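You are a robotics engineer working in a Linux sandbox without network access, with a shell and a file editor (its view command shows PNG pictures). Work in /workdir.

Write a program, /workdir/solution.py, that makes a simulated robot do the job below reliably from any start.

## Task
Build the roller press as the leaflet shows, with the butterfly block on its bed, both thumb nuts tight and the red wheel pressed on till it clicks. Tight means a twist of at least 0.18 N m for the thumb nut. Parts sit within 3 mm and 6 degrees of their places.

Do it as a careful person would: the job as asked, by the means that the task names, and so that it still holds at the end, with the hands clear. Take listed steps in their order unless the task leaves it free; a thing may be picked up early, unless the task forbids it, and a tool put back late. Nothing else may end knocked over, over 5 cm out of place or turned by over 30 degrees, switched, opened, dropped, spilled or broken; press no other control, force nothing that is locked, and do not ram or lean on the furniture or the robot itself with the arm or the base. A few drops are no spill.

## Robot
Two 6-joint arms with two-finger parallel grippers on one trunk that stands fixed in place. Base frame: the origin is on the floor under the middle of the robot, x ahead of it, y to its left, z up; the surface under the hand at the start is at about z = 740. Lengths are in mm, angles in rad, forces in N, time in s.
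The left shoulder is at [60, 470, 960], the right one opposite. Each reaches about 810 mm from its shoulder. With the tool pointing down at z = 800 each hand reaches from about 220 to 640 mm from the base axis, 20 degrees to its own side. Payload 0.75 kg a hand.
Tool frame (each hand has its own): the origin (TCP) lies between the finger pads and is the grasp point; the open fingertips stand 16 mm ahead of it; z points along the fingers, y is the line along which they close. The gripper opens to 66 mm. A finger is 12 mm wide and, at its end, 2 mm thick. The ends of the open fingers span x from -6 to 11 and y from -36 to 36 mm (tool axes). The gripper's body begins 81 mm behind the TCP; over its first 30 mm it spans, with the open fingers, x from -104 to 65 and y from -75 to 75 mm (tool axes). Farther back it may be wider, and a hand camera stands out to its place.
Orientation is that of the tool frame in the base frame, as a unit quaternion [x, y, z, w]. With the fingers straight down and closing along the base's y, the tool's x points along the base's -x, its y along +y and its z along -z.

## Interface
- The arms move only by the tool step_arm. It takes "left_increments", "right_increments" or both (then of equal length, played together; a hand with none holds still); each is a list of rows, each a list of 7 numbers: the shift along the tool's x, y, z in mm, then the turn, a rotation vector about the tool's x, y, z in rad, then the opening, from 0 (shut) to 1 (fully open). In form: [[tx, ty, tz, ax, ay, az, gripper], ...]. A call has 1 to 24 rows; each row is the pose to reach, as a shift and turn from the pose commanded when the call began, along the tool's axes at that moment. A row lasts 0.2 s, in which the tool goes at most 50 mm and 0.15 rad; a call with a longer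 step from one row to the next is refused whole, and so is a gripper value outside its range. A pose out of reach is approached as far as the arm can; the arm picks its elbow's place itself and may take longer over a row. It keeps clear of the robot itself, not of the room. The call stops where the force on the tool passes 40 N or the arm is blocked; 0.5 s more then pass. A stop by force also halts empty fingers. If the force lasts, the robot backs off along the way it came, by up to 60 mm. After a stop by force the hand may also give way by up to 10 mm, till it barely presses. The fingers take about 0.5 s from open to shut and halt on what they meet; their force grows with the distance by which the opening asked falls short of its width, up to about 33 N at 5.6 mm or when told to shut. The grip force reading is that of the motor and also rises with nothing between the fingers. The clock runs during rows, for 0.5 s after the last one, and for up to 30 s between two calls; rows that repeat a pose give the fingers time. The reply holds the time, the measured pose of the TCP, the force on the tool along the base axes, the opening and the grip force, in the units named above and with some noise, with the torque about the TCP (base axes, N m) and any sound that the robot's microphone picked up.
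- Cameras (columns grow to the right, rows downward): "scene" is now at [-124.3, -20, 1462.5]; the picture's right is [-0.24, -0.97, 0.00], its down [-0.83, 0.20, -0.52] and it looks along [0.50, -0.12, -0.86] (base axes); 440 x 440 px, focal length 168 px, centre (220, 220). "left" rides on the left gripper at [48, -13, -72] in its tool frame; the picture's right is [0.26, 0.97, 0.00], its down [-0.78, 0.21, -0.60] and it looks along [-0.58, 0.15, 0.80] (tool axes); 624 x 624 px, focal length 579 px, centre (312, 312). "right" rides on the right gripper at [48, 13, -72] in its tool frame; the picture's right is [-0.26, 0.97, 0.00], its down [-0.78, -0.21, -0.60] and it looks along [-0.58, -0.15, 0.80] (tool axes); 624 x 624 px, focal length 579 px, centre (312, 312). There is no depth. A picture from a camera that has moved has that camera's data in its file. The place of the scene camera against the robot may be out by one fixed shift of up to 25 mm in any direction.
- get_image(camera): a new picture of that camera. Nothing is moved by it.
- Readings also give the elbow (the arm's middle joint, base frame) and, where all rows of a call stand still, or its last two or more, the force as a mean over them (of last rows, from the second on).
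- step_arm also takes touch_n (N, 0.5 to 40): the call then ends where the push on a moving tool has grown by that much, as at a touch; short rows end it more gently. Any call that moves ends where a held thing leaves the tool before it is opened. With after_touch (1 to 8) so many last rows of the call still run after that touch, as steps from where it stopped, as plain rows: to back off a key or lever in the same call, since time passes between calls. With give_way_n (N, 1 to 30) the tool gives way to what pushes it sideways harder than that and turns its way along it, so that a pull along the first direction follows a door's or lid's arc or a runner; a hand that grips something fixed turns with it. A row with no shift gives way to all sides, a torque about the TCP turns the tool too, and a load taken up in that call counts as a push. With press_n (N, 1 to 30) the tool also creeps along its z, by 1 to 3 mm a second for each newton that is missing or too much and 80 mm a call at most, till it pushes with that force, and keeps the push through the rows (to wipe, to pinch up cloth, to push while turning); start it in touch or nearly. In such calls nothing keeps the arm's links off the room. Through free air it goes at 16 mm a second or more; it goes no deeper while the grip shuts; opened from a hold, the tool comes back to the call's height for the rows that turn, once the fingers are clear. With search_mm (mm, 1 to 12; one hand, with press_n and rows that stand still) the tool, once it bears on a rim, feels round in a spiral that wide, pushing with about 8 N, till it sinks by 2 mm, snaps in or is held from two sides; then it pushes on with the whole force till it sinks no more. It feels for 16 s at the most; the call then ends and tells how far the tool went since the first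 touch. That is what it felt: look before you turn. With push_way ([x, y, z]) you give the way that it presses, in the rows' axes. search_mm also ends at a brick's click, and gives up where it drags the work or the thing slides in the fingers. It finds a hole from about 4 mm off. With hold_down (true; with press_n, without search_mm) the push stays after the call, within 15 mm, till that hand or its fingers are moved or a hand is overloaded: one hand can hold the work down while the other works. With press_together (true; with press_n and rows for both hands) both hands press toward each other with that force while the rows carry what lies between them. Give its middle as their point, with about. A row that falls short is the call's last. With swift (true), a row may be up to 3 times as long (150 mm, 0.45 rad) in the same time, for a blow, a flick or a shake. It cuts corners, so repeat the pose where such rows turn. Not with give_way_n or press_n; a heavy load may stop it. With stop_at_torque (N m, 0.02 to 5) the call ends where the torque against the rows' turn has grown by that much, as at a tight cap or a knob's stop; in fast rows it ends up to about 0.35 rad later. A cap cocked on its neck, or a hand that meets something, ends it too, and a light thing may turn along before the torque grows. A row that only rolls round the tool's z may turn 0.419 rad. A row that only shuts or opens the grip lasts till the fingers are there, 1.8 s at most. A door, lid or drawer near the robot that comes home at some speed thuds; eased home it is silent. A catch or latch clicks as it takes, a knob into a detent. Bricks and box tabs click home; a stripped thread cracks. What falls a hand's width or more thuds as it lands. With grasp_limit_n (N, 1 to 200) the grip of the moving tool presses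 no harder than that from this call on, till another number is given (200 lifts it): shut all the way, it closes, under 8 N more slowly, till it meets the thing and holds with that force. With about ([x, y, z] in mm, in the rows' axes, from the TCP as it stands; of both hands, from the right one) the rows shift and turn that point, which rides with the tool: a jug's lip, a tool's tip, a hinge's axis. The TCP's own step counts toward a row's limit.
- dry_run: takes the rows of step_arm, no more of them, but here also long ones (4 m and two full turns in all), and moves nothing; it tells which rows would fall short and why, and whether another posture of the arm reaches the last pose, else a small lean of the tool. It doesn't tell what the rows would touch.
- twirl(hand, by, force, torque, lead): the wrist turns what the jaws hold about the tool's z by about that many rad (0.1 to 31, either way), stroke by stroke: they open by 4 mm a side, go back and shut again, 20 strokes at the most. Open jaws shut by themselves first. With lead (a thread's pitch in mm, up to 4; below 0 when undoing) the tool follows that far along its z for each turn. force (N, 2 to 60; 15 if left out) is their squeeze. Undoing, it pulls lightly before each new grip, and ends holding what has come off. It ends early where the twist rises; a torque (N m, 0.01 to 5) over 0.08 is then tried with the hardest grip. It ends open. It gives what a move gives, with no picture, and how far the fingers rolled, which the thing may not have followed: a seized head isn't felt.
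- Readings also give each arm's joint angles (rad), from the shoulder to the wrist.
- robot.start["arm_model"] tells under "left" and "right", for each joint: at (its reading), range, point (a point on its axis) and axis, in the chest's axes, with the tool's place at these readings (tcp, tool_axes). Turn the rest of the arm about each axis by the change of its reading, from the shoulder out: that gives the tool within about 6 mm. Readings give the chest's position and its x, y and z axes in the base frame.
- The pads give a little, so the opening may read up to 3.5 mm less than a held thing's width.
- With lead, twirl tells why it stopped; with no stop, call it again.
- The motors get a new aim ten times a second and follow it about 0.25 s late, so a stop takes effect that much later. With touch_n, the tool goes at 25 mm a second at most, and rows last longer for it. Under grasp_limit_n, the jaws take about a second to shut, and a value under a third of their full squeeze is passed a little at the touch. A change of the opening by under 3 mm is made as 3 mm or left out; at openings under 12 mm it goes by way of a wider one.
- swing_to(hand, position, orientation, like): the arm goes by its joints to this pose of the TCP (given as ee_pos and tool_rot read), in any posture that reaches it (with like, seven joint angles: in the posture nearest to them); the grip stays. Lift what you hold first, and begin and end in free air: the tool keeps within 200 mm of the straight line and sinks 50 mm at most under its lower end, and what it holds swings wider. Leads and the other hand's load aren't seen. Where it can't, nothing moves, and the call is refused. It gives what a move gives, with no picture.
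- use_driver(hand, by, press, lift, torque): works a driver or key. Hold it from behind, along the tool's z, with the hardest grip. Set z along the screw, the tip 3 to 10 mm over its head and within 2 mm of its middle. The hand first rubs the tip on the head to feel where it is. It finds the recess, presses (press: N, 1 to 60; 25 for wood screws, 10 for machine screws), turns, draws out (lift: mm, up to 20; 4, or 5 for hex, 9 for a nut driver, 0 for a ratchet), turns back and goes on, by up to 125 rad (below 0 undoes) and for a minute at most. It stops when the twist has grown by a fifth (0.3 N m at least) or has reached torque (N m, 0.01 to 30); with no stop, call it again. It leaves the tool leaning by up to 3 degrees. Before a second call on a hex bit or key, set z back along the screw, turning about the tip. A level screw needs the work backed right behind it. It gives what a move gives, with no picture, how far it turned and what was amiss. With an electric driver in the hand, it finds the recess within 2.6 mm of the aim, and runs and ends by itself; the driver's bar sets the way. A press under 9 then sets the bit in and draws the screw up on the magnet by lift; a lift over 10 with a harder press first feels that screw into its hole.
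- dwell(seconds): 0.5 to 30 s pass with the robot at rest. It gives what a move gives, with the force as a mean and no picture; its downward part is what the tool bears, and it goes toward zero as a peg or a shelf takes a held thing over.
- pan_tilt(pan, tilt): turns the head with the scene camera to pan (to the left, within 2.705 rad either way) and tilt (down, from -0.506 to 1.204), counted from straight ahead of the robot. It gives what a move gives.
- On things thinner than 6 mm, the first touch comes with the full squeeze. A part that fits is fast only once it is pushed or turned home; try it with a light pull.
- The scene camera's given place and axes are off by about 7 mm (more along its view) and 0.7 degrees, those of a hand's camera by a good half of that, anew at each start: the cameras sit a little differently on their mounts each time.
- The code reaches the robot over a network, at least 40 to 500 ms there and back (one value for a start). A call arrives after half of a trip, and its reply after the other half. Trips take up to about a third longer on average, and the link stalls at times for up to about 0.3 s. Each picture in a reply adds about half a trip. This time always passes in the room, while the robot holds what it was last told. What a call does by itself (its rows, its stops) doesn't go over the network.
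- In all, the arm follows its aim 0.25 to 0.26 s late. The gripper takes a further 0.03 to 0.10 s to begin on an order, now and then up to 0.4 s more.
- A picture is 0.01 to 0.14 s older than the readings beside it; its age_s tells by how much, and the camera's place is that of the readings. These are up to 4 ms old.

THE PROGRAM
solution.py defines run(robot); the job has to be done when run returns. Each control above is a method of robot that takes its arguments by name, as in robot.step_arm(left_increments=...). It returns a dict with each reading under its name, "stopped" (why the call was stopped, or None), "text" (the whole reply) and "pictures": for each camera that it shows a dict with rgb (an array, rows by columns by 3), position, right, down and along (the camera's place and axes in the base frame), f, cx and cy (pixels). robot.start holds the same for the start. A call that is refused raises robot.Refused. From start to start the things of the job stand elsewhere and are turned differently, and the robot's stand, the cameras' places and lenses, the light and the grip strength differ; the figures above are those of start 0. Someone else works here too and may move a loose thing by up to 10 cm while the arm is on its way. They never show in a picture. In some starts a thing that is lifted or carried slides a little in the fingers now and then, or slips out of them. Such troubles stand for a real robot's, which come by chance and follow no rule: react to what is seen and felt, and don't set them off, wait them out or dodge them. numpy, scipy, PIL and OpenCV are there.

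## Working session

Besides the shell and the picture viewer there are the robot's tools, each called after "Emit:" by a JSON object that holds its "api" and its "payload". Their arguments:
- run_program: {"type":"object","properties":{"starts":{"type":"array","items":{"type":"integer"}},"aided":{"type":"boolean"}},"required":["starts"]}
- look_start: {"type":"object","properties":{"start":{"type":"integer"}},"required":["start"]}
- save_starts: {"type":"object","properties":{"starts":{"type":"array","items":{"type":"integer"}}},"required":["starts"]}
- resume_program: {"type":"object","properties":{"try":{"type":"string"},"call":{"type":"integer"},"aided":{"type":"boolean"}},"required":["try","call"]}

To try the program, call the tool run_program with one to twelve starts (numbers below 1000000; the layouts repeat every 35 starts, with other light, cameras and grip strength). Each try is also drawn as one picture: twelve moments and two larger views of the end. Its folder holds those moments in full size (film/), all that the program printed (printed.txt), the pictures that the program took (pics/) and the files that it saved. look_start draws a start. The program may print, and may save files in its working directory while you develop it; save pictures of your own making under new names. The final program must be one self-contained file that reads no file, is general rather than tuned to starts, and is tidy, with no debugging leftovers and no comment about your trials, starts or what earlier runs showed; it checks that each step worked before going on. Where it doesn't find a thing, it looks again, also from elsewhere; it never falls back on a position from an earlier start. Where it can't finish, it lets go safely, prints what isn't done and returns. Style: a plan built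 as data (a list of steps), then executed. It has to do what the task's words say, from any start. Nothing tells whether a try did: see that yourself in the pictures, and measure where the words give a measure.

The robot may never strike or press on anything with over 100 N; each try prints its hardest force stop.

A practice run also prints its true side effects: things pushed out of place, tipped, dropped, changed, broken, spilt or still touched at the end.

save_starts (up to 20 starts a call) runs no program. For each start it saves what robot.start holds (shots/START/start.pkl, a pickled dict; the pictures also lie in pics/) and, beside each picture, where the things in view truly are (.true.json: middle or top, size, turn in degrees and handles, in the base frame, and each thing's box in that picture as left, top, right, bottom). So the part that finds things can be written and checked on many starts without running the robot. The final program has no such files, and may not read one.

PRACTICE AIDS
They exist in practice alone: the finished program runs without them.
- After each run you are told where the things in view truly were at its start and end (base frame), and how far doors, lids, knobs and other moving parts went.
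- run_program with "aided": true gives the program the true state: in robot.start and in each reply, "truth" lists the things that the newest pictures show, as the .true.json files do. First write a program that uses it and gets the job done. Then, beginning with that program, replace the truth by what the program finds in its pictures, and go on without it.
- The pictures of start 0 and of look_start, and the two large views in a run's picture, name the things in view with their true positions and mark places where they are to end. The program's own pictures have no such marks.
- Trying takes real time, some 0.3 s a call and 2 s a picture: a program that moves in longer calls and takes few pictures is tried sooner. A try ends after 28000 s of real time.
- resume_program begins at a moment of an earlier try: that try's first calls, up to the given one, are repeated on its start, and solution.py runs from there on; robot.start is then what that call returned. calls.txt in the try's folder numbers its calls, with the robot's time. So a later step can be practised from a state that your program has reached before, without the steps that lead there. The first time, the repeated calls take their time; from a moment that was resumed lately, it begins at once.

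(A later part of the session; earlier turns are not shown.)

```bash
cd /workdir/dev; cat job.py
```

```text
from hands import *

import contextlib

PITCH = 1.25
SNUG, FIRM, TIGHT = 0.1, 0.225, 0.26


class Job(Hands):
    """Builds the press."""

    def __init__(self, robot):
        super().__init__(robot)
        self.steps, self.base, self.drags, self.eyes = leaflet_steps(), None, 0, []

    def site_base(self, pressing):
        """Drags the base, if need be, to where the arms reach all that some steps call for, and best the later ones too."""
        while True:
            self.recount()
            self.base = self.find(BASE)
            self.base.lay_flat()
            self.base.credit = 2
            site = choose_site(self.world, self.base, self.steps, pressing, 6 + 25 * self.drags)
            if site is None:
                return
            self.drag_base(site)

    def drag_base(self, site):
        base, lane = self.base, self.world.middle()[1] + 16
        here = base.pose()
        turn = (yaw_of(site) - yaw_of(here) + 180) % 360 - 180
        marks = [(*here[:2, 3], 0), (here[0, 3], lane, 0), (site[0, 3] + 25, lane, turn), (*site[:2, 3], turn)]
        marks = np.array(marks if unlike(BASE.shape, site, here, 40, 25) else marks[::3])
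        run = np.r_[0, np.cumsum(np.linalg.norm(np.diff(marks, axis=0) * (1, 1, 1.5), axis=1))]
        marks = np.array([np.interp(np.linspace(0, run[-1], int(run[-1] / 14) + 2), run, column) for column in marks.T]).T
        stops = np.array([pose((x, y, here[2, 3]), rot("z", yaw_of(here) + a)) for x, y, a in marks])
        berth = Berth(BASE, here, UP, 0, room_in(self.world, base), 6)
        tools, choices = stops[:, None] @ inv(here) @ berth.tools, []
        for arm in self.body.arms:
            q = arm.joints(tools)
            goes = np.cumprod((strain(q) < 5) & off_robot(tools) & (abs(np.diff(q, axis=0, prepend=q[:1])).max(2) < 0.6), axis=0)
            costs = berth.strains(arm) + [grasp.cost for grasp, _ in berth.options] + 20 * (1 - goes.mean(0))
            costs += [berth.tightness(k) if cost < np.inf else 0 for k, cost in enumerate(costs)]
            choices.append((costs.min(), arm, costs.argmin(), goes[:, costs.argmin()].sum()))
        cost, arm, k, count = min(choices, key=lambda choice: choice[0])
        if cost == np.inf:
            raise Trouble("no way to grip the base")
        self.take(arm, base, berth, k)
        self.drags += 1
        self.haul(arm, base, stops[1:count])
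        self.release_base(arm)

    def release_base(self, arm):
        base = self.base
        self.release(arm, base.opening)
        base.unsettle((6, 6, 0), (0, 0, 6))
        base.lay_flat()
        for eye in (arm, self.body.other(arm)):
            self.face(eye, base.middle(), [(base.shape, base.pose())], slopes=(40, 50, 60), distances=(300, 360))
            self.watch(eye, base)

    def host(self, step):
        return self.base if step.host is None else step.host.thing

    def frame(self, step):
        """The base's pose, put right across a step's way by the part that guides it."""
        T = self.base.pose()
        guided = T if step.host is None else step.host.thing.pose() @ inv(step.host.place)
        way = guided[:3, :3] @ step.way
        return shifted(guided, way * (way @ ((T - guided) @ step.place)[:3, 3]))

    def target(self, step, out=0.0):
        """The pose of a step's part, so many mm before its place."""
        return self.frame(step) @ shifted(step.place, step.way * out)

    def inward(self, step):
        return -self.frame(step)[:3, :3] @ step.way

    def aside(self, step):
        """How far, and to which side, a step's part is off its way."""
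        at, way = (step.thing.pose() - self.target(step))[:3, 3], self.inward(step)
        return at - way * (at @ way)

    def offset(self, step):
        """How far a step's part is from its place: along its way and across it in mm, and in degrees."""
        T, goal = step.thing.pose(), self.target(step)
        return (goal - T)[:3, 3] @ self.inward(step), np.linalg.norm(self.aside(step)), turn_between(step.kind.shape, goal, T)

    def measure(self, step):
        """Looks at a step's part and its guide with the cameras that are turned on them, and notes how well it shows."""
        before = self.base.pose()
        fits = [self.watch(eye, *dict.fromkeys([self.base, self.host(step)]), step.thing) for eye in self.eyes]
        step.seen = max([part.quality for *_, part in fits if part and part.share > 0.15], default=0)
        bases = [base for base, *_ in fits if base and base.share > 0.15]
        if bases and not any(base.good for base in bases):
            raise Trouble("the base cannot be made out")
        if unlike(BASE.shape, before, self.base.pose(), 20, 15):
            raise Trouble("the base has moved")

    def remeasure(self, step):
        """Measures anew after a touch, which may have shifted things."""
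        thing = step.thing
        self.base.unsettle((1, 1, 0), (0, 0, 0.5))
        if step.host is not None:
            step.host.thing.unsettle(1, 1)
            step.host.thing.pin(self.base, step.host.place, spread(np.multiply(step.host.play, 1.5), 1.5))
        if thing.carrier in self.body.arms:
            thing.slide(0.7, 1.5)
            self.belief.loosen(thing.carrier.slack, spread(0.8, 0.2))
        else:
            thing.unsettle(1.2, 1.2)
        self.measure(step)

    def bring(self, step, out, aside=(0, 0, 0)):
        thing = step.thing
        self.body.line(thing.carrier, shifted(self.target(step, out), aside) @ inv(thing.place.value), 4)

    def is_in(self, step):
        return step.thing in self.world.things and isinstance(step.thing.carrier, Thing)

    def is_covered(self, step):
        """Whether a step's part bears later parts, and so must not be lifted."""
        return any(step in later.under and self.is_in(later) for later in self.steps)

    def fit(self, step):
        """Carries out a step of the leaflet, goes on with it, or sees that it is done."""
        if self.is_in(step) and self.behold(step):
            return
        if self.is_in(step):
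            self.regrip(step)
        else:
            self.fetch(step)
            self.insert(step)
        step.thing.credit = 2
        getattr(self, step.ending)(step)
        self.remeasure(step)
        if not (step.unfastened or self.sits(step)):
            raise Trouble(f"the {step.kind.name} does not sit right")

    def behold(self, step):
        """Looks afresh at a part that was left in the press; True if its step is done. One that has come off counts as loose again."""
        thing = step.thing
        self.belief.loosen(thing.place, spread(step.play, 0))
        for _ in range(3):
            subjects, bearings = [(thing.shape, thing.pose()), (BASE.shape, self.base.pose())], self.dice.permutation(BEARINGS)[:6]
            self.eyes = [arm for arm in self.body.arms if self.face(arm, thing.middle(), subjects, bearings=bearings)]
            self.remeasure(step)
            if step.seen > 0.45:
                break
        along, across, turn = self.offset(step)
        if self.is_covered(step):
            return not step.unfastened and (step.seen < 0.45 or self.sits(step))
        if step.seen < 0.35:
            self.world.forget(thing)
        elif across > 7 + 2 * max(step.play) or turn > 12 or along > step.travel - step.bite + 1:
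            thing.hand_to(None)
            thing.credit = 1
        return self.is_in(step) and not step.unfastened and self.sits(step)

    def sits(self, step):
        """Whether a part was last seen in its place. Each miss makes the next check a little more lenient."""
        along, across, turn = self.offset(step)
        error, grace = max(abs(along), across, turn / max(1.8, 50 / step.kind.shape.radius)), min(step.misses / 5, 1)
        right = error < 2.2 + 0.7 * grace and step.seen > 0.45 - 0.1 * grace
        step.misses += not right
        return right

    def fetch(self, step):
        """Brings a part to the start of its way in, by way of a spot on the table if one grip will not do."""
        self.recount()
        if step.thing not in self.world.things:
            step.thing = None
            self.find(step.kind)
        for _ in range(4):
            place = place_berth(step, self.frame(step), room_in(self.world, step.thing))
            if np.min(place.costs(self.body.arms)) == np.inf:
                raise Trouble(f"no room to put the {step.kind.name} in")
            carry = self.plan_carry([step.thing] if step.thing else self.loose(step.kind), place)
            step.thing = carry.thing
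            self.carry(carry)
            if carry.place.T is place.T:
                return
            self.set_down(carry)
        raise Trouble(f"the {step.kind.name} does not get any nearer")

    def plan_carry(self, things, place):
        """The next carry on the way to a place. Loose things that seem to offer no grip will be looked for anew."""
        held = things[0].carrier is not None
        carry = next_carry(self.world, things, place) or held and lay_down(self.world, things[0])
        if not carry:
            for thing in things * (not held):
                self.world.forget(thing)
            raise Trouble(f"no way to grip the {place.kind.name}")
        return carry

    def grip_for(self, step, arms, also=()):
        """The arm, the berth and its option with which a part that is in the press is best gripped."""
        thing = step.thing
        berth = berth_in_press(step.kind, thing.pose(), -self.inward(step), 0, room_in(self.world, thing, also=also))
        carry = Carry(thing, berth, berth, arms)
        if carry.cost == np.inf:
            raise Trouble(f"no way to grip the {step.kind.name}")
        return carry.arm, thing, berth, carry.taking

    def regrip(self, step):
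        """Takes hold again of a part that is on its guide, but not home."""
        self.take(*self.grip_for(step, self.body.arms))
        self.attend(step, self.offset(step)[0] + 3)

    def attend(self, step, out, bearings=BEARINGS):
        """Turns both cameras on a part in the hand and its guide, for its way in from so many mm before its place."""
        arm = step.thing.carrier
        poses = [self.target(step, out), self.target(step, step.short)]
        seen = any(self.observe(arm, step.thing, self.host(step), poses, sides) for sides in (bearings, BEARINGS))
        self.eyes = [self.body.other(arm)] * seen + [arm]
        self.measure(step)

    def tries(self, step, count):
        """Counts tries and gives for each how far to aim aside, which allows for the side to which the last one missed."""
        allowance = np.zeros(3)
        for attempt in range(count):
            yield attempt, allowance + 0.5 * (attempt > 1) * np.cross(self.dice.normal(size=3), self.inward(step))
            allowance = np.clip(allowance - 0.4 * self.aside(step), -1.5, 1.5)

    def insert(self, step):
        """Lines a part up before its guide and tries it in, till it goes."""
        self.attend(step, step.travel + 4)
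        for attempt, aside in self.tries(step, 12):
            if attempt:
                self.back_out(step, step.travel + 11)
            if attempt % 3 == 2:
                self.attend(step, step.travel + 4, self.dice.permutation(BEARINGS)[:3])
            self.line_up(step, step.travel)
            if self.enter(step, aside):
                return
        raise Trouble(f"the {step.kind.name} does not go in")

    def back_out(self, step, out):
        self.body.relax(step.thing.carrier)
        self.bring(step, out)
        self.remeasure(step)

    def line_up(self, step, mouth):
        for out in (7, 5, 3.5):
            self.bring(step, mouth + out)
            self.measure(step)
            along, across, turn = self.offset(step)
            if across < 2 and turn < 0.8 and along < mouth + 9:
                break

    def enter(self, step, aside):
        """Pushes a part lightly into its guide's mouth, and a little harder if it catches there. False if it stays out."""
        thing = step.thing
        for beyond in (3, 7):
            goal = self.target(step, max(step.travel - step.bite - beyond, step.short))[:3, 3] + aside
            self.body.advance(thing.carrier, thing.place.value[:3, 3], goal, self.inward(step))
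            self.remeasure(step)
            along, across, _ = self.offset(step)
            depth = step.travel - along
            if not step.bite - 1.4 < depth < step.bite:
                break
        return depth >= step.bite and across < 3.5

    def seat(self, step):
        """Lowers a part along its guide till it sits, and lets go. Where it catches, it is lifted and aimed anew."""
        thing, left = step.thing, 0
        if 0 < step.ledge < self.offset(step)[0]:
            self.line_up(step, step.ledge)
        for attempt, aside in self.tries(step, 8):
            if attempt and not self.is_covered(step):
                self.back_out(step, min(step.short + max(1.8 * left, left + 3), step.travel - step.bite))
            self.bring(step, step.short - min(0.5 + attempt * (left > 2.2), 2.5), aside)
            self.remeasure(step)
            along, across, _ = self.offset(step)
            left = along - step.short
            if left < 2.2 and across < 1.6 + 0.25 * attempt:
                break
        self.release(thing.carrier, thing.opening, self.host(step))
        self.expect(step, step.short + 2)

    def expect(self, step, mm):
        """Takes it that a part has gone on by up to so much toward its place."""
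        step.thing.place.value = shifted(step.thing.place.value, -step.way * np.clip(self.offset(step)[0], 0, mm))

    def screw(self, step):
        """Runs a nut down its rod stroke by stroke, till it is tight. A nut that is alone stops short, lest it tilt the bridge."""
        nut, arm, need = step.thing, step.thing.carrier, TIGHT
        nut.hand_to(self.base)
        self.body.relax(arm)
        alone = not all(self.is_in(other) for other in self.steps if other.kind is NUT)
        for _ in range(20):
            if alone and (self.offset(step)[0] < 2.1 or step.twist > SNUG):
                break
            start = arm.aim[5]
            self.wind_on(step, arm, SNUG if alone else need)
            self.expect(step, PITCH * (arm.aim[5] - start) / (2 * np.pi))
            if step.twist >= need:
                step.unfastened = False
                break
            need = max(need - 0.012 * (step.twist > FIRM), FIRM)
            self.body.relax(arm)
            self.body.grip(arm, nut.width + 22)
            self.body.roll(arm, 0)
            self.body.roll(arm, -STROKE)
            self.remeasure(step)
            self.centre_on(step, arm)
        else:
            raise Trouble(f"the {step.kind.name} does not get tight")
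        self.release(arm, nut.width + 12)

    def wind_on(self, step, arm, need):
        """Turns a nut on by a stroke, in shorter steps as the twist rises, while the hand stays over it. Notes the twist."""
        self.body.grip(arm, 0)
        if abs(arm.width - step.thing.width) > 4:
            raise Trouble(f"the {step.kind.name} is not between the fingers")
        way, twists = self.inward(step), [0, 0]
        self.body.strive({arm: arm.pressing(arm.q, 4 * way)})
        hub = apply(inv(arm.tool()), step.thing.middle()) * (1, 0, 0) + PAD[:3, 3] * (0, 0, 1)
        start = apply(arm.tool(), hub)
        while arm.aim[5] < STROKE - 0.05 and step.twist <= need:
            felt = max(step.twist, twists[-1])
            stride = 1.12 if felt < SNUG else 0.56 if felt < 0.19 else 0.2
            self.body.orbit(arm, min(arm.aim[5] + stride, STROKE), hub, way)
            twists.append(-arm.twist)
            step.twist = max(step.twist, np.mean(twists[-3:]))
            if np.linalg.norm(np.cross(apply(arm.tool(), hub) - start, way)) > (2.5 if felt > SNUG else 3.5) and len(twists) > 4:
                break

    def centre_on(self, step, arm):
        """Sets the open fingers square round a nut."""
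        for _ in range(3):
            T = arm.tool() @ PAD
            lean = np.cross(T[:3, 2], self.inward(step))
            upright = twist(np.r_[0, 0, 0, lean * (np.linalg.norm(lean) > 0.045)]) @ T
            goal = pose(apply(step.thing.pose(), (0, 0, 8.5)), upright[:3, :3])
            if np.linalg.norm(untwist(inv(T) @ goal) / spread(1.3, 2.5)) < 1:
                break
            self.body.line(arm, goal @ inv(PAD), 4)
            self.body.relax(arm)

    def press_on(self, step):
        """Pushes the wheel on while the other hand holds the press by its bridge, and sets the roller back in the middle."""
        wheel, arm = step.thing, step.thing.carrier
        if step.unfastened:
            other = self.body.other(arm)
            bridge = next(earlier for earlier in self.steps if earlier.kind is BRIDGE)
            self.body.relax(arm)
            self.clasp(*self.grip_for(bridge, [other], arm_solids(arm)))
            self.push_home(step, arm, other)
            self.release(other, other.width + 8)
            wheel.slide(2, 2)
            self.base.unsettle((3, 3, 0), (0, 0, 2))
            step.host.thing.unsettle(2, 1)
            self.attend(step, 0)
        for _ in range(5):
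            off = (self.target(step.host) - step.host.thing.pose())[:3, 3] @ self.inward(step)
            if abs(off) < 1.2:
                break
            before = arm.tool()[:3, 3]
            self.body.advance(arm, (0, 0, 0), before + off * self.inward(step), self.inward(step))
            self.body.relax(arm)
            step.host.thing.unsettle(2, 1)
            self.remeasure(step)
        self.release(arm, wheel.opening, self.host(step))

    def push_home(self, step, arm, other):
        """Pushes a part harder and harder against the other hand till it clicks."""
        way, start, stand, clicks = self.inward(step), arm.tool(), other.q, self.body.clicks
        for force in range(4, 37, 4):
            gone = (arm.tool() - start)[:3, 3] @ way
            q = arm.joints(shifted(start, gone * way))
            if self.body.clicks > clicks or gone > 25 or np.isnan(q).any():
                break
            brace = -0.8 * max(force - 5, 0) * way - 8 * np.array(UP)
            self.body.strive({arm: arm.pressing(q, force * way), other: other.pressing(stand, brace, rub=0)})
        self.body.relax(arm, other)
        step.unfastened = self.body.clicks == clicks
        if step.unfastened:
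            raise Trouble(f"the {step.kind.name} does not click")

    def recover(self):
        """Brings the hands into a state from which any step can begin."""
        self.body.relax(*self.body.arms)
        if self.base is not None:
            self.base.unsettle((3, 3, 0), (0, 0, 2))
        for arm in self.body.arms:
            for thing in self.held(arm):
                if thing is self.base:
                    self.release_base(arm)
                elif arm.width < thing.width - 6:
                    self.world.forget(thing)
                elif thing.credit > 1:
                    self.release(arm, thing.opening, self.base)
            if not self.held(arm) and arm.opening < OPEN:
                self.release(arm, min(max(arm.width + 7 * (arm.opening == 0), 4), OPEN))
        for arm in self.body.arms:
            self.draw_back(arm)
            if arm.adrift and self.park(arm):
                with contextlib.suppress(self.robot.Refused):
                    self.body.regain(arm)

    def persist(self, action, *things, tries=8):
        """Does something, if need be several times over. False if it does not come off."""
        for attempt in range(tries):
            self.intent = []
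            try:
                if attempt:
                    self.recover()
                action(*things)
                return True
            except (Trouble, self.robot.Refused) as trouble:
                print(f"Trying again: {trouble}")
                self.world.snags += self.intent
        return False

    def stand_clear(self):
        """Puts down whatever is in a hand, and takes the arms away."""
        self.recover()
        for arm in self.body.arms:
            for thing in self.held(arm):
                carry = lay_down(self.world, thing)
                if carry is None:
                    raise Trouble(f"no spot for the {thing.kind.name}")
                self.carry(carry)
                self.set_down(carry)
        if not all([self.park(arm) for arm in self.body.arms]):
            raise Trouble("no clear path away from the press")
```

```bash
cd /workdir/dev; cat hands.py body.py main.py
```

```text
from scout import *


class Hands(Scout):
    """Takes things up and puts them down, by sight."""

    def watch(self, eye, *things):
        """Takes a picture and measures the things in it; gives their fits."""
        picture = self.look(eye)
        return [self.world.match(picture, thing) for thing in things]

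    def inspect(self, eye, thing):
        """Makes sure from close by that a loose thing lies as was thought."""
        before = thing.pose()
        fit = self.world.examine(self.look(eye), thing)
        if fit is None or fit.quality < 0.33:
            self.world.forget(thing)
            raise Trouble(f"the {thing.kind.name} is not where it was")
        if unlike(thing.shape, before, thing.pose(), 12, 15):
            raise Trouble(f"the {thing.kind.name} lies otherwise than it seemed")

    def clasp(self, arm, thing, berth, k):
        """Shuts a hand on a thing as an option of its berth has it; gives the tool's pose in the thing's frame."""
        grasp = berth.options[k][0]
        hand = berth.twin(k) @ grasp.T
        ready = lambda back: thing.pose() @ hand @ pose((0, 0, -back))
        self.intent = [berth.tools[k]]
        self.go(arm, arm.joints(ready(BACK_OFF)))
        (self.inspect if thing.carrier is None else self.watch)(arm, thing)
        arm.opening = berth.opening(k)
        self.body.line(arm, ready(18), 6)
        self.watch(arm, thing)
        self.body.line(arm, ready(0), 5)
        miss = np.linalg.norm((inv(ready(0)) @ arm.tool())[:3, 3] * (1, 0.6, 0.6))
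        if miss > 6:
            raise Trouble(f"the hand does not get to the {thing.kind.name}")
        if miss > 1.5:
            self.body.advance(arm, (0, 0, 0), ready(0)[:3, 3], ready(0)[:3, 2])
        self.body.relax(arm)
        self.body.grip(arm, 0)
        if not -5 < arm.width - grasp.width < 2.5:
            thing.unsettle(5, 10)
            raise Trouble(f"the {thing.kind.name} is not between the fingers")
        return hand

    def take(self, arm, thing, berth, k):
        """Takes hold of a thing, which the fingers draw square and into their middle."""
        hand = self.clasp(arm, thing, berth, k)
        thing.hand_to(arm)
        thing.width, thing.opening, thing.way_out = arm.width, berth.opening(k), berth.way
        self.belief.loosen(thing.place, grip_cov(inv(hand), (0.7, 3, 0.7), (4, 1.5, 4)))
        J = np.zeros((6, len(self.belief.cov)))
        J[:, thing.place.at] = adjoint(thing.place.value)
        self.belief.impose(J, -untwist(thing.place.value @ hand), spread((1e3, 0.5, 1e3), (1, 1e3, 1)))

    def check_grip(self, arm, thing, hold):
        """Makes sure that a thing is still between the fingers, and about as it was planned for."""
        if arm.width < thing.width - 6:
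            raise Trouble(f"the {thing.kind.name} has slipped out")
        thing.slide(1, 1.5)
        self.watch(arm, thing)
        if np.linalg.norm(untwist(inv(PAD) @ thing.place.value @ inv(hold) @ PAD) / spread(7, 12)) > 1:
            raise Trouble(f"the {thing.kind.name} has slid in the fingers")

    def release(self, arm, opening, carrier=None):
        """Lets go of what a hand holds, and draws the hand back."""
        self.body.relax(arm)
        for thing in self.held(arm):
            thing.hand_to(carrier)
        self.body.grip(arm, opening)
        self.body.retreat(arm, -BACK_OFF * arm.tool()[:3, 2])
        self.body.grip(arm, OPEN)

    def carry(self, carry):
        """Takes a thing up, if it is not in the hand yet, and brings it to the start of its way into a berth."""
        arm, thing, place = carry.arm, carry.thing, carry.place
        loose = thing.carrier is None
        if loose:
            self.take(arm, thing, carry.pick, carry.taking)
            thing.turn(carry.pick.twin(carry.taking))
        thing.turn(inv(place.twin(carry.putting)))
        hold = thing.place.value
        if loose:
            self.body.retreat(arm, (0, 0, LIFT))
            self.draw_back(arm)
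            self.check_grip(arm, thing, hold)
        self.intent = [place.tools[carry.putting]]
        self.go(arm, arm.joints(shifted(place.T, place.way * place.travel) @ inv(thing.place.value)))
        self.check_grip(arm, thing, hold)
        thing.opening, thing.way_out = place.opening(carry.putting), place.way

    def set_down(self, carry):
        """Stands a held thing on the spot that it hangs over."""
        arm, thing = carry.arm, carry.thing
        self.body.line(arm, shifted(carry.place.T, (0, 0, -2.5)) @ inv(thing.place.value), 4)
        self.release(arm, thing.opening)
        thing.unsettle(2, 3)
        self.world.examine(self.look(arm), thing)

    def draw_back(self, arm):
        """Takes a hand, with what it holds, clear of the things that it is among."""
        for _ in range(4):
            held = self.held(arm)
            if self.room(arm).gap(movers(arm, arm.q, held), 2) >= 2:
                return
            self.body.retreat(arm, 22 * (held[0].way_out if held else -arm.tool()[:3, 2]))

    def haul(self, arm, base, stops):
        """Drags the base over the table through some poses."""
        hold = inv(base.place.value)
        for T in stops:
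            for _ in range(3):
                self.body.follow(arm, [arm.joints(T @ hold)], 6, load=0.9 * arm.lag())
                if np.linalg.norm(untwist(inv(T @ hold) @ arm.tool()) / spread(14, 9)) < 1:
                    break
            else:
                return

    def observe(self, arm, thing, host, poses, bearings):
        """Turns the other hand's camera on a held thing at the first of its poses to come, clear of them all."""
        tools = [T @ inv(thing.place.value) for T in poses]
        also = [(SWEEP, tool) for tool in tools if thing.kind is NUT] + arm_solids(arm)
        also += [solid for tool in (*tools, tools[-1] @ pose((0, 0, -BACK_OFF))) for solid in hand_solids(tool, OPEN, arm.name)]
        focus = apply(poses[0], thing.shape.middle * (1, 1, 0))
        return self.face(self.body.other(arm), focus, [(thing.shape, poses[0]), (host.shape, host.pose())], also, bearings)


def turn_between(shape, A, B):
    """The angle in degrees between two poses of a shape."""
    if shape.spin is not None:
        return np.degrees(np.arccos(min(A[:3, shape.spin] @ B[:3, shape.spin], 1)))
    return np.degrees(np.linalg.norm(untwist(inv(A) @ B)[3:]))


def unlike(shape, A, B, mm, degrees):
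    """Whether two poses of a shape differ by more than so much."""
    return np.linalg.norm(apply(A, shape.middle) - apply(B, shape.middle)) > mm or turn_between(shape, A, B) > degrees
from arm import *


class Trouble(Exception):
    """Something did not go as planned; the step may be tried again."""


class Body:
    """Moves the arms and keeps their readings up to date."""

    def __init__(self, robot):
        self.robot, self.belief = robot, Belief()
        self.arms = [Arm(name, self.belief, robot.start) for name in ("left", "right")]
        self.left, self.right = self.arms
        self.reply, self.clicks = robot.start, 0

    def other(self, arm):
        return self.right if arm is self.left else self.left

    def note(self, reply):
        self.reply = reply
        self.clicks += "click" in reply["text"] or "snap" in reply["text"]
        for arm in self.arms:
            arm.read(reply)
        return reply

    def send(self, aims):
        """Sends rows of aims for one arm or both."""
        for first in range(0, max(map(len, aims.values())), 24):
            batch = {arm: rows[first:first + 24] for arm, rows in aims.items()}
            rows = {arm.name + "_increments": arm.rows(batch[arm], arm.opening) for arm in batch}
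            reply = self.note(self.robot.step_arm(**rows))
            stopped = reply["stopped"] or "out of reach" in reply["text"] and "the arm fell short of its pose"
            for arm in batch:
                arm.aim = arm.q if reply["stopped"] else arm.q + arm.lead(arm.q, arm.way) if stopped else batch[arm][-1]
                arm.adrift |= bool(stopped)
            if stopped:
                raise Trouble(stopped)

    def regain(self, arm):
        """Sets the aim anew, to where the arm is, after the robot has changed it by itself. For free air only."""
        aim = arm.at_ease()
        T = arm.shoulder @ chain(aim)[-1]
        self.note(self.robot.swing_to(hand=arm.name, position=T[:3, 3].tolist(),
                                      orientation=Rotation.from_matrix(T[:3, :3]).as_quat().tolist(),
                                      like=np.insert(aim * arm.signs, 2, 0).tolist()))
        arm.aim, arm.way, arm.adrift = aim, np.zeros(6), False

    def follow(self, arm, path, speed=30.0, load=0):
        """Moves along a path of joint angles."""
        if np.isnan(path).any():
            raise Trouble("a pose is out of reach")
        aims, arm.way = arm.aims(paced([arm.q, *path], speed), load)
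        self.send({arm: aims})

    def line(self, arm, T, speed=12.0):
        """Moves the tool straight to a pose."""
        self.follow(arm, arm.joints(np.array([between(arm.tool(), T, k / 6) for k in range(1, 7)])), speed)

    def retreat(self, arm, by):
        """Shifts the tool, and leans it toward the shoulder as far as the arm's reach calls for."""
        T = arm.tool()
        axis = unit(np.cross((0, 0, 1), (arm.shoulder - T)[:3, 3])) @ T[:3, :3]
        goals = np.array([shifted(T @ twist(np.r_[0, 0, 0, axis * lean]), by) for lean in (0, 0.1, 0.2, 0.35)])
        self.line(arm, goals[np.isnan(arm.joints(goals)[:, 0]).argmin()], 7)

    def advance(self, arm, point, target, way):
        """Takes a point of the tool to a target ahead; the heavy joints keep to the way, the light ones steer."""
        q = arm.joints(shifted(arm.tool(), way * ((target - apply(arm.tool(), point)) @ way)))
        if not np.isnan(q).any():
            q += arm.swerve(q, point, target - apply(arm.tool(q), point), way)
        self.follow(arm, [q], 4.0)

    def strive(self, aims):
        """Shifts the aims of one arm or both, in step."""
        count = max(len(paced([arm.aim, aim], 12)) for arm, aim in aims.items())
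        self.send({arm: np.linspace(arm.aim, aim, count + 1)[1:] for arm, aim in aims.items()})

    def relax(self, *arms):
        self.strive({arm: arm.at_ease() for arm in arms})

    def roll(self, arm, angle):
        """Turns a hand about its own axis, by at most half a turn, till its last joint aims at an angle."""
        count = int(abs(angle - arm.aim[5]) / 0.35) + 1
        self.send({arm: np.linspace(arm.aim, [*arm.aim[:5], angle], count + 1)[1:]})

    def orbit(self, arm, angle, point, axis):
        """Turns a hand about an axis through a point of the tool, till its last joint aims at an angle."""
        count = int(abs(angle - arm.aim[5]) / 0.141) + 1
        turns = np.linspace(0, angle - arm.aim[5], count + 1)[1:, None] * np.eye(6)[5]
        drifts = apply(arm.tool(), point) - [apply(arm.tool(arm.q + turn), point) for turn in turns]
        self.send({arm: [arm.aim + turn + arm.swerve(arm.q + turn, point, drift, axis) for turn, drift in zip(turns, drifts)]})

    def grip(self, arm, opening):
        arm.opening = opening
        self.send({arm: [arm.aim]})
from job import *


def plan_for(job):
    """The whole job as a list of steps: what each is to achieve, the action, and what that acts on."""
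    plan = [("find the base", job.get_bearings), ("find the parts", job.survey)]
    for stage in (job.steps[:4], job.steps[4:]):
        plan.append(("bring the base within reach", job.site_base, stage))
        for step in stage:
            plan.append((f"fit the {step.kind.name}", job.fit, step))
            plan += [(f"see to the {earlier.kind.name} again", job.fit, earlier) for earlier in step.under]
    return plan


def run(robot):
    job = Job(robot)
    plan = plan_for(job)
    while plan and job.persist(*plan[0][1:]):
        plan.pop(0)
    clear = job.persist(job.stand_clear, tries=3)
    undone = [name for name, *_ in plan] + ["take the hands clear"] * (not clear)
    print("Not done: " + "; ".join(undone) if undone else "The press is built.")
```

```bash
cd /workdir/dev; cat reach.py layout.py
```

```text
from world import *

SLAB = Solid([box(-400, 1400, -1200, 1200, TABLE - 200, TABLE)], 2000)
SHELF = Solid([box(0, 500, 0, 600, -100, 310)], 25)
SWEEP = Solid([prism(circle(115, n=12), 2, -160, -75)], 25)
HAND_OUTLINE = np.insert(np.vstack([*finger_pieces(), *palm_pieces(-1, 1)]), 3, 1, axis=1)
BACK_OFF = 45.0
HOVER = 14.0
STROKE = 2.8


class Room:
    """A set of obstacles, and the tool poses among them that have led to trouble."""

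    def __init__(self, obstacles, snags=()):
        self.snags = snags
        self.obstacles = [(solid, T, inv(T)) for solid, T in obstacles]
        self.backs = np.array([back for _, _, back in self.obstacles])
        self.low, self.high = np.array([(solid.low, solid.high) for solid, _ in obstacles]).transpose(1, 0, 2)

    def gap(self, movers, limit):
        """How near the movers come to an obstacle, or limit if that is less."""
        for solid, T in movers:
            middle = (self.backs @ T @ np.append(solid.middle, 1))[:, :3]
            apart = np.linalg.norm(middle - middle.clip(self.low, self.high), axis=1) - solid.radius
            for k in np.flatnonzero(apart < limit):
                other, _, back = self.obstacles[k]
                M = back @ T
                limit = other.nearest(apply(M, solid.probes), limit)
                limit = solid.nearest(apply(inv(M), other.probes), limit)
                if limit <= 0:
                    return 0.0
        return limit


def obstacles(world, *but):
    """The table, the robot's own plate, the shelf to the left of the table, and the things."""
    furniture = [(SLAB, np.eye(4)), (ROBOT_PLATE, np.eye(4)), (SHELF, pose((*world.middle() + (35, 465), TABLE)))]
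    return furniture + [(thing.shape, thing.pose()) for thing in world.real() if thing not in but]


def room_in(world, *but, also=()):
    return Room(obstacles(world, *but) + list(also), world.snags)


def strain(q):
    """How awkward postures are: stretched out, near a joint's end, or out of reach (inf)."""
    stretched = np.maximum(0.95 - q[..., 2], 0) / 0.25
    cramped = np.maximum(0.25 - np.minimum(q - LOWEST, HIGHEST - q), 0) / 0.12
    return np.where(q[..., 2] > 0.42, stretched ** 2 + (cramped ** 2).sum(-1), np.inf)


def off_robot(tools):
    """Whether a hand in these poses keeps off the robot's own plate."""
    x, z = np.moveaxis(tools[..., [0, 2], :] @ HAND_OUTLINE.T, -2, 0)
    return ((x > ROBOT_PLATE.high[0]) | (z > ROBOT_PLATE.high[2])).all(-1)


class Grasp:
    """Where the tool is in a thing's frame while it holds it."""

    def __init__(self, T, width, cost=0.0):
        self.T, self.width, self.cost = T, width, cost


@functools.cache
def grasps(kind):
    """The grasps of a kind in which nothing but the pads touch it."""
    leans = range(-40, 41, 20) if kind is NUT else range(-140, 141, 10) if kind in (BEARING, PRESSER) else range(-70, 71, 10)
    itself, found = Room([(kind.shape, np.eye(4))]), []
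    for (across, width, point, cost), flip, lean in itertools.product(kind.pinches, (0, 180), leans):
        dip = 5 * (abs(np.sin(np.radians(lean))) + np.cos(np.radians(lean)) - 1)
        R = rot("z", 90 * (1 - across) + flip) @ DOWN @ rot("y", lean)
        T = pose(np.add(point, (0, 0, dip)), R) @ inv(PAD)
        if all(itself.gap(hand_solids(T @ pose((0, 0, -back)), width + 6), 2) >= 2 for back in (0, 15, 30, 45)):
            found.append(Grasp(T, width, cost + (lean / 35) ** 2 + 2.5 * (0.6 + T[0, 2]) * (kind is WHEEL)))
    return found


class Berth:
    """A place at which a thing is taken up or put down, with the ways in which a hand can do so.

    The thing moves along way over the length of travel; the open hand moves along its fingers."""

    def __init__(self, kind, T, way, travel, room, spare, only=None):
        self.kind, self.T, self.room, self.spare, self.grasps = kind, T, room, spare, only or grasps(kind)
        self.way, self.travel = np.array(way, float), travel
        self.options = [(grasp, T @ twin @ grasp.T) for grasp in self.grasps for twin in kind.twins]
        self.index = np.repeat(np.arange(len(self.grasps)), len(kind.twins))
        self.tools = np.array([tool for _, tool in self.options])
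        self.stations = np.stack([self.tools @ pose((0, 0, -BACK_OFF)), self.tools, shifted(self.tools, self.way * travel)], 1)
        self.crowding = np.where(self.tools[:, 2, 2] < -0.25, np.nan, np.inf)
        self.chosen, self.shunned = {}, np.zeros(len(self.options))
        for snag in room.snags:
            self.shunned += 3 * (np.linalg.norm((self.tools - snag)[:, :3] / (0.6, 0.6, 0.6, 40), axis=(1, 2)) < 1)

    def serving(self, only):
        """The same berth for these grasps."""
        return self if only is self.grasps else type(self)(self.kind, self.T, self.way, self.travel, self.room, self.spare, only)

    def twin(self, k):
        return self.kind.twins[k % len(self.kind.twins)]

    def opening(self, k):
        return min(self.options[k][0].width + self.spare, OPEN)

    def tightness(self, k):
        """The cost of the hand's coming close to other things with option k."""
        if np.isnan(self.crowding[k]):
            grasp, tool = self.options[k]
            sweep = [(tool @ pose((0, 0, -back)), self.opening(k)) for back in np.linspace(0, BACK_OFF, 4)]
            sweep += [(shifted(tool, self.way * up), grasp.width) for up in np.arange(self.travel, 0, -15)]
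            gap = 6.0
            for T, opening in sweep:
                gap = gap and self.room.gap(hand_solids(T, opening), gap)
            self.crowding[k] = ((6 - gap) / 3) ** 2 if gap > 0.9 else np.inf
        return self.crowding[k]

    def strains(self, arm, frames=np.eye(4), wanted=True):
        """The arm's strain for each option that is wanted, with the berth put into each of the frames."""
        live = np.flatnonzero((self.crowding != np.inf) & wanted)
        tools = frames[..., None, None, :, :] @ self.stations[live]
        q = arm.joints(tools, rough=True)
        costs = np.full(frames.shape[:-2] + (len(self.options),), np.inf)
        steady = (abs(q - q[..., 1:2, :]).max((-1, -2)) < 1) & off_robot(tools[..., 1:, :, :]).all(-1)
        costs[..., live] = np.where(steady, self.effort(q, live) + self.shunned[live], np.inf)
        return costs

    def effort(self, q, live):
        return strain(q) @ (0.2, 0.4, 0.4)

    def best(self, arm):
        """For each grasp, the cheapest option and its cost."""
        if arm not in self.chosen:
            costs = self.strains(arm).reshape(-1, len(self.kind.twins))
            for g, row in enumerate(costs):
                least = np.inf
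                for k in np.argsort(row):
                    row[k] = row[k] + self.tightness(g * len(row) + k) if row[k] < least - 0.3 else np.inf
                    least = min(least, row[k])
            self.chosen[arm] = np.arange(len(costs)) * costs.shape[1] + costs.argmin(1), costs.min(1)
        return self.chosen[arm]

    def costs_in(self, arms, frames, given):
        """The least cost in each of the frames, over the arms and over the grasps that have a cost given."""
        costs = []
        for arm, prior in zip(arms, given):
            prior = (prior + np.array([grasp.cost for grasp in self.grasps]))[self.index]
            own = np.full(len(prior), np.inf)
            for k in np.argsort(prior):
                if prior[k] < own.min() + 4:
                    own[k] = prior[k] + self.tightness(k)
            costs.append((self.strains(arm, frames, own < own.min() + 4) + own).min(1))
        return np.min(costs, axis=0)

    def costs(self, arms):
        return [self.best(arm)[1] for arm in arms]


class Thread(Berth):
    """A nut's berth: the hand has to stand along the rod, best wound back for a long first stroke."""

    def effort(self, q, live):
        upright = self.tools[live, :3, 2] @ self.way < -0.975
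        return np.where(upright, super().effort(q, live) + 0.5 * abs(q[..., 1, 5] + STROKE), np.inf)


class Anywhere(Berth):
    """Stands in for a berth that is yet to be chosen, and so counts as within easy reach."""

    def strains(self, arm):
        return np.where(self.crowding == np.inf, np.inf, 0)


class Hold:
    """Stands in for the berth of a thing that is in a hand already: only the grasp that it is held by will do."""

    def __init__(self, thing):
        self.arm, self.grasps = thing.carrier, [Grasp(inv(thing.place.value), thing.carrier.width + 0.8)]

    def best(self, arm):
        return [0], np.array([0 if arm is self.arm else np.inf])

    def costs(self, arms):
        return [self.best(arm)[1] for arm in arms]


class Carry:
    """The easiest way for one of the arms to take a thing from one berth to another in one grip."""

    def __init__(self, thing, pick, place, arms):
        self.thing, self.pick, self.place = thing, pick, place.serving(pick.grasps)
        costs = np.add(pick.costs(arms), self.place.costs(arms)) + [grasp.cost for grasp in pick.grasps]
        a, g = np.unravel_index(costs.argmin(), costs.shape)
        self.cost, self.arm = costs[a, g], arms[a]
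        self.taking, self.putting = pick.best(self.arm)[0][g], self.place.best(self.arm)[0][g]


def movers(arm, q, held):
    """The parts of an arm that may meet something, with what it holds."""
    solids = arm_solids(arm, q)[:4]
    return solids + [(thing.shape, solids[2][1] @ thing.place.value) for thing in held]


def route(arm, goal, room, held, margin=18.0):
    """A clear way to the goal, as three paths of joint angles: up and out, across, and in. None if there is none."""

    @functools.cache
    def clear(a, b, need):
        count = int(abs(np.subtract(b, a)) @ (600, 600, 450, 200, 250, 120) / 25) + 2
        stations = np.random.default_rng(0).permutation(np.linspace(a, b, count))
        return all(room.gap(movers(arm, q, held), need) >= need for q in stations)

    def open_path(path, need):
        return all(clear(tuple(a), tuple(b), need) for a, b in zip(path, path[1:]))

    def ways_out(q):
        T, gap = arm.tool(q), room.gap(movers(arm, q, held), margin)
        home = unit((arm.shoulder - T)[:3, 3] * (1, 1, 0))
        leans = np.array([0 * home, 0.6 * home, 0.7 * unit(T[:3, 3] * (-1, -1, 0)), -T[:3, 2] / max(-T[2, 2], 0.5) * (1, 1, 0)])
        ways = [np.array([q])]
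        for first in range(len(leans)):
            way = ways[0]
            for _ in range(6):
                higher = arm.joints(np.array([shifted(arm.tool(way[-1]), 30 * (lean + UP)) for lean in np.roll(leans, -first, 0)]))
                free = (up for up in higher if abs(up - way[-1]).max() < 0.5 and open_path([way[-1], up], 0.6 * gap - 0.5))
                way = np.vstack([way, *itertools.islice(free, 1)])
                ways.append(way)
        return {way.round(3).tobytes(): way for way in ways}.values()

    legs = [(out, np.array([out[-1], *over, back[-1]]), back[::-1]) for out, back, over
            in itertools.product(ways_out(arm.q), ways_out(goal), ([], [parked(arm)]))]
    legs.sort(key=lambda paths: np.linalg.norm(np.diff(np.vstack(paths), axis=0)[:, :3], axis=1).sum())
    for need in (margin, margin / 2, margin / 4):
        for paths in legs:
            if all(clear(end, end, need) for end in map(tuple, paths[1])) and open_path(paths[1], need):
                return [path[1:] for path in paths]
    return None


def parked(arm):
    return arm.joints(pose((290, 0.9 * arm.shoulder[1, 3], 1020), DOWN))


def views(arm, focus, bearings, slopes, distances):
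    """The joints and the camera poses at which an arm's camera looks at the focus."""
    ahead = np.degrees(np.arctan2(*(focus - arm.shoulder[:3, 3])[1::-1]))
    turns = Rotation.from_euler("ZY", [(ahead + b, s) for b in bearings for s in slopes], degrees=True).as_matrix()
    cameras = np.array([pose(focus - d * R[:, 0], R[:, [1, 2, 0]]) for R in turns for d in distances])
    q = arm.joints(cameras @ inv(arm.lens.value))
    easy = strain(q) < 3
    return q[easy], cameras[easy]
from reach import *

LIFT = 22.0


def detour_cost(kind):
    """What it counts that a thing is put down on its way; big things find room less readily."""
    return 7 + kind.shape.radius / 7


def pick_berth(world, thing, *gone):
    if thing.carrier in world.arms:
        return Hold(thing)
    sunk = max(TABLE - apply(thing.pose(), thing.shape.corners)[:, 2].min(), 0)
    return Berth(thing.kind, shifted(thing.pose(), (0, 0, sunk)), UP, LIFT, room_in(world, thing, *gone), 10)


def berth_in_press(kind, T, way, travel, room):
    return (Thread if kind is NUT else Berth)(kind, T, way, travel, room, 7)


def place_berth(step, frame, room):
    way, short = frame[:3, :3] @ step.way, step.short + 1
    return berth_in_press(step.kind, shifted(frame @ step.place, way * short), way, step.travel + HOVER - short, room)


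def site_costs(world, base, steps, pressing, sites):
    """How much trouble the arms would have with the steps to come, for each pose of the base. The pressing ones must be in reach."""
    built, gone, costs = [(BASE.shape, np.eye(4)), (SLAB, pose((0, 0, -base.pose()[2, 3])))], [base], 0
    for step in steps:
        if step.thing is None:
            place = place_berth(step, np.eye(4), Room(built))
            loose = [thing for thing in world.of(step.kind) if thing.carrier is None and thing not in gone]
            things = sorted(loose, key=lambda thing: thing.middle()[0])[:1]
            detour = place.costs_in(world.arms, sites, (0, 0)) + detour_cost(step.kind)
            direct = [place.costs_in(world.arms, sites, pick_berth(world, thing, *gone).costs(world.arms)) for thing in things]
            costs += np.min([detour, *direct], axis=0, initial=90 if step in pressing else 35)
            gone += things
        built.append((step.kind.shape, step.place))
    return costs


def choose_site(world, base, steps, pressing, price):
    """The pose near the table's front edge at which the base is built on best; None if that saves less than a price."""
    here, (x, y) = base.pose(), world.middle()
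    ys, yaws = np.arange(-45, 96, 10) + y, np.add.outer((90, 270), np.arange(-27, 28, 9)).ravel()
    sites = np.array([pose((x, b, here[2, 3]), rot("z", yaw)) for b in ys for yaw in yaws])
    sites[:, 0, 3] = [max(x + world.overhang(site) - 2, 305) for site in sites]
    nudged = [shifted(here, (4, side, 0)) for side in (-5, 5)]
    costs, stay = np.split(site_costs(world, base, steps, pressing, np.vstack([sites, nudged])), [-2])
    costs = uniform_filter(costs.reshape(len(ys), 2, -1), (3, 1, 3), mode="nearest").ravel()
    costs += 8 * sites[:, 0, 0] ** 2 + np.degrees(np.arccos((sites[:, :3, 0] @ here[:3, 0]).clip(-1, 1))) / 25
    stay = stay.mean() + 100 * (world.overhang(here) > 10 or abs(here[0, 0]) > 0.55)
    others = [thing for thing in world.real() if thing is not base and thing.carrier is None]
    boards = Room([(thing.shape, thing.pose()) for thing in others])
    parts = Room([(thing.shape, thing.pose()) for thing in others if thing.kind is not BOARD])
    for k in np.argsort(costs)[:np.sum(costs + price < stay + 8 * here[0, 0] ** 2)]:
        if boards.gap([(BASE.shape, sites[k])], 8) >= 8 and parts.gap([(BASE.shape, sites[k])], 25) >= 25:
            return sites[k]
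    return None


def free_spots(world, thing, T):
    """Frames between the arms, on the table or on a board, in which a thing of the pose T lies clear of the others."""
    edge, yaws = world.middle()[0] - 200, np.radians(range(0, 1 if thing.kind is NUT else 360, 20))
    frames = np.vstack([hinge(2, yaws, (x, y, TABLE)) for x in np.arange(max(edge + 25, 240), 560, 20) for y in range(-260, 261, 20)])
    corners = apply(T, thing.shape.corners)[:, :2]
    sides = [np.linspace(low, high, int((high - low) / 20) + 2) for low, high in zip(corners.min(0), corners.max(0))]
    feet = np.array([(x, y, 0, 1) for x, y in itertools.product(*sides)]) @ frames.transpose(0, 2, 1)
    clear = (feet[..., 0] > edge + 3).all(1)
    others = [apply(other.pose(), other.shape.corners) for other in world.real() if other is not thing and other.kind is not BOARD]
    for corners in others + world.stands:
        outline = ConvexHull(corners[:, :2]).equations
        clear[clear] = (feet[clear][..., [0, 1, 3]] @ outline.T).max(2).min(1) > 18
    for board in world.of(BOARD):
        outside = (abs(feet @ inv(board.pose())[:2].T) - board.shape.high[:2]).max(2)
        clear &= (outside.max(1) < -5) | (outside.min(1) > 6)
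        frames[outside.max(1) < 0, 2, 3] += board.shape.high[2]
    return frames[clear]


def resting(kind, lie, sort=Berth):
    """The berth of a kind that lies in a given way on a bare top, with its middle over the origin."""
    corners = kind.shape.corners @ lie.T
    T = pose(-(lie @ kind.shape.middle) * (1, 1, 0) - (0, 0, corners[:, 2].min()), lie)
    return sort(kind, T, UP, LIFT, Room([(SLAB, pose((0, 0, -TABLE)))]), 10)


def relay(world, thing, pick, lie, *onward):
    """The cost of a detour by way of a spot on the table, from which the thing can go on to the berths given, and its first carry."""
    kind, spot = thing.kind, resting(thing.kind, lie)
    frames, room, best = free_spots(world, thing, spot.T), room_in(world, thing), (np.inf, None)
    if len(frames):
        costs = sum(spot.serving(berth.grasps).costs_in(world.arms, frames, berth.costs(world.arms)) for berth in (pick, *onward))
        for _ in range(12):
            k = costs.argmin()
            if costs[k] >= best[0] - 0.5:
                break
            real = Berth(kind, frames[k] @ spot.T, UP, LIFT, room, 10)
            carries = [Carry(thing, pick, real, world.arms), *(Carry(thing, real, place, world.arms) for place in onward)]
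            best = cheapest([best, (sum(carry.cost for carry in carries), carries[0])])
            costs += 3 * (np.linalg.norm(frames[:, :3, 3] - frames[k, :3, 3], axis=1) < 30)
    return best


def cheapest(choices):
    return min([(np.inf, None), *choices], key=lambda choice: choice[0])


def next_carry(world, things, place):
    """The carry with which one of the things is best begun on its way to a place; None if there is none."""
    kind, direct = place.kind, [Carry(thing, pick_berth(world, thing), place, world.arms) for thing in things]
    best = cheapest((carry.cost, carry) for carry in direct)
    if best[0] > detour_cost(kind):
        cost, carry = cheapest(relay(world, carry.thing, carry.pick, UPRIGHT, place) for carry in direct)
        best = cheapest([best, (cost + detour_cost(kind) - 3, carry)])
    if best[1] is None:
        standing = resting(kind, UPRIGHT, Anywhere)
        best = cheapest(relay(world, carry.thing, carry.pick, lie, standing) for carry in direct for lie in kind.lies)
    return best[1]


def lay_down(world, thing):
    """The carry that puts a held thing down somewhere, in any way; None if there is none."""
    return cheapest(relay(world, thing, Hold(thing), lie) for lie in thing.kind.lies)[1]
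```

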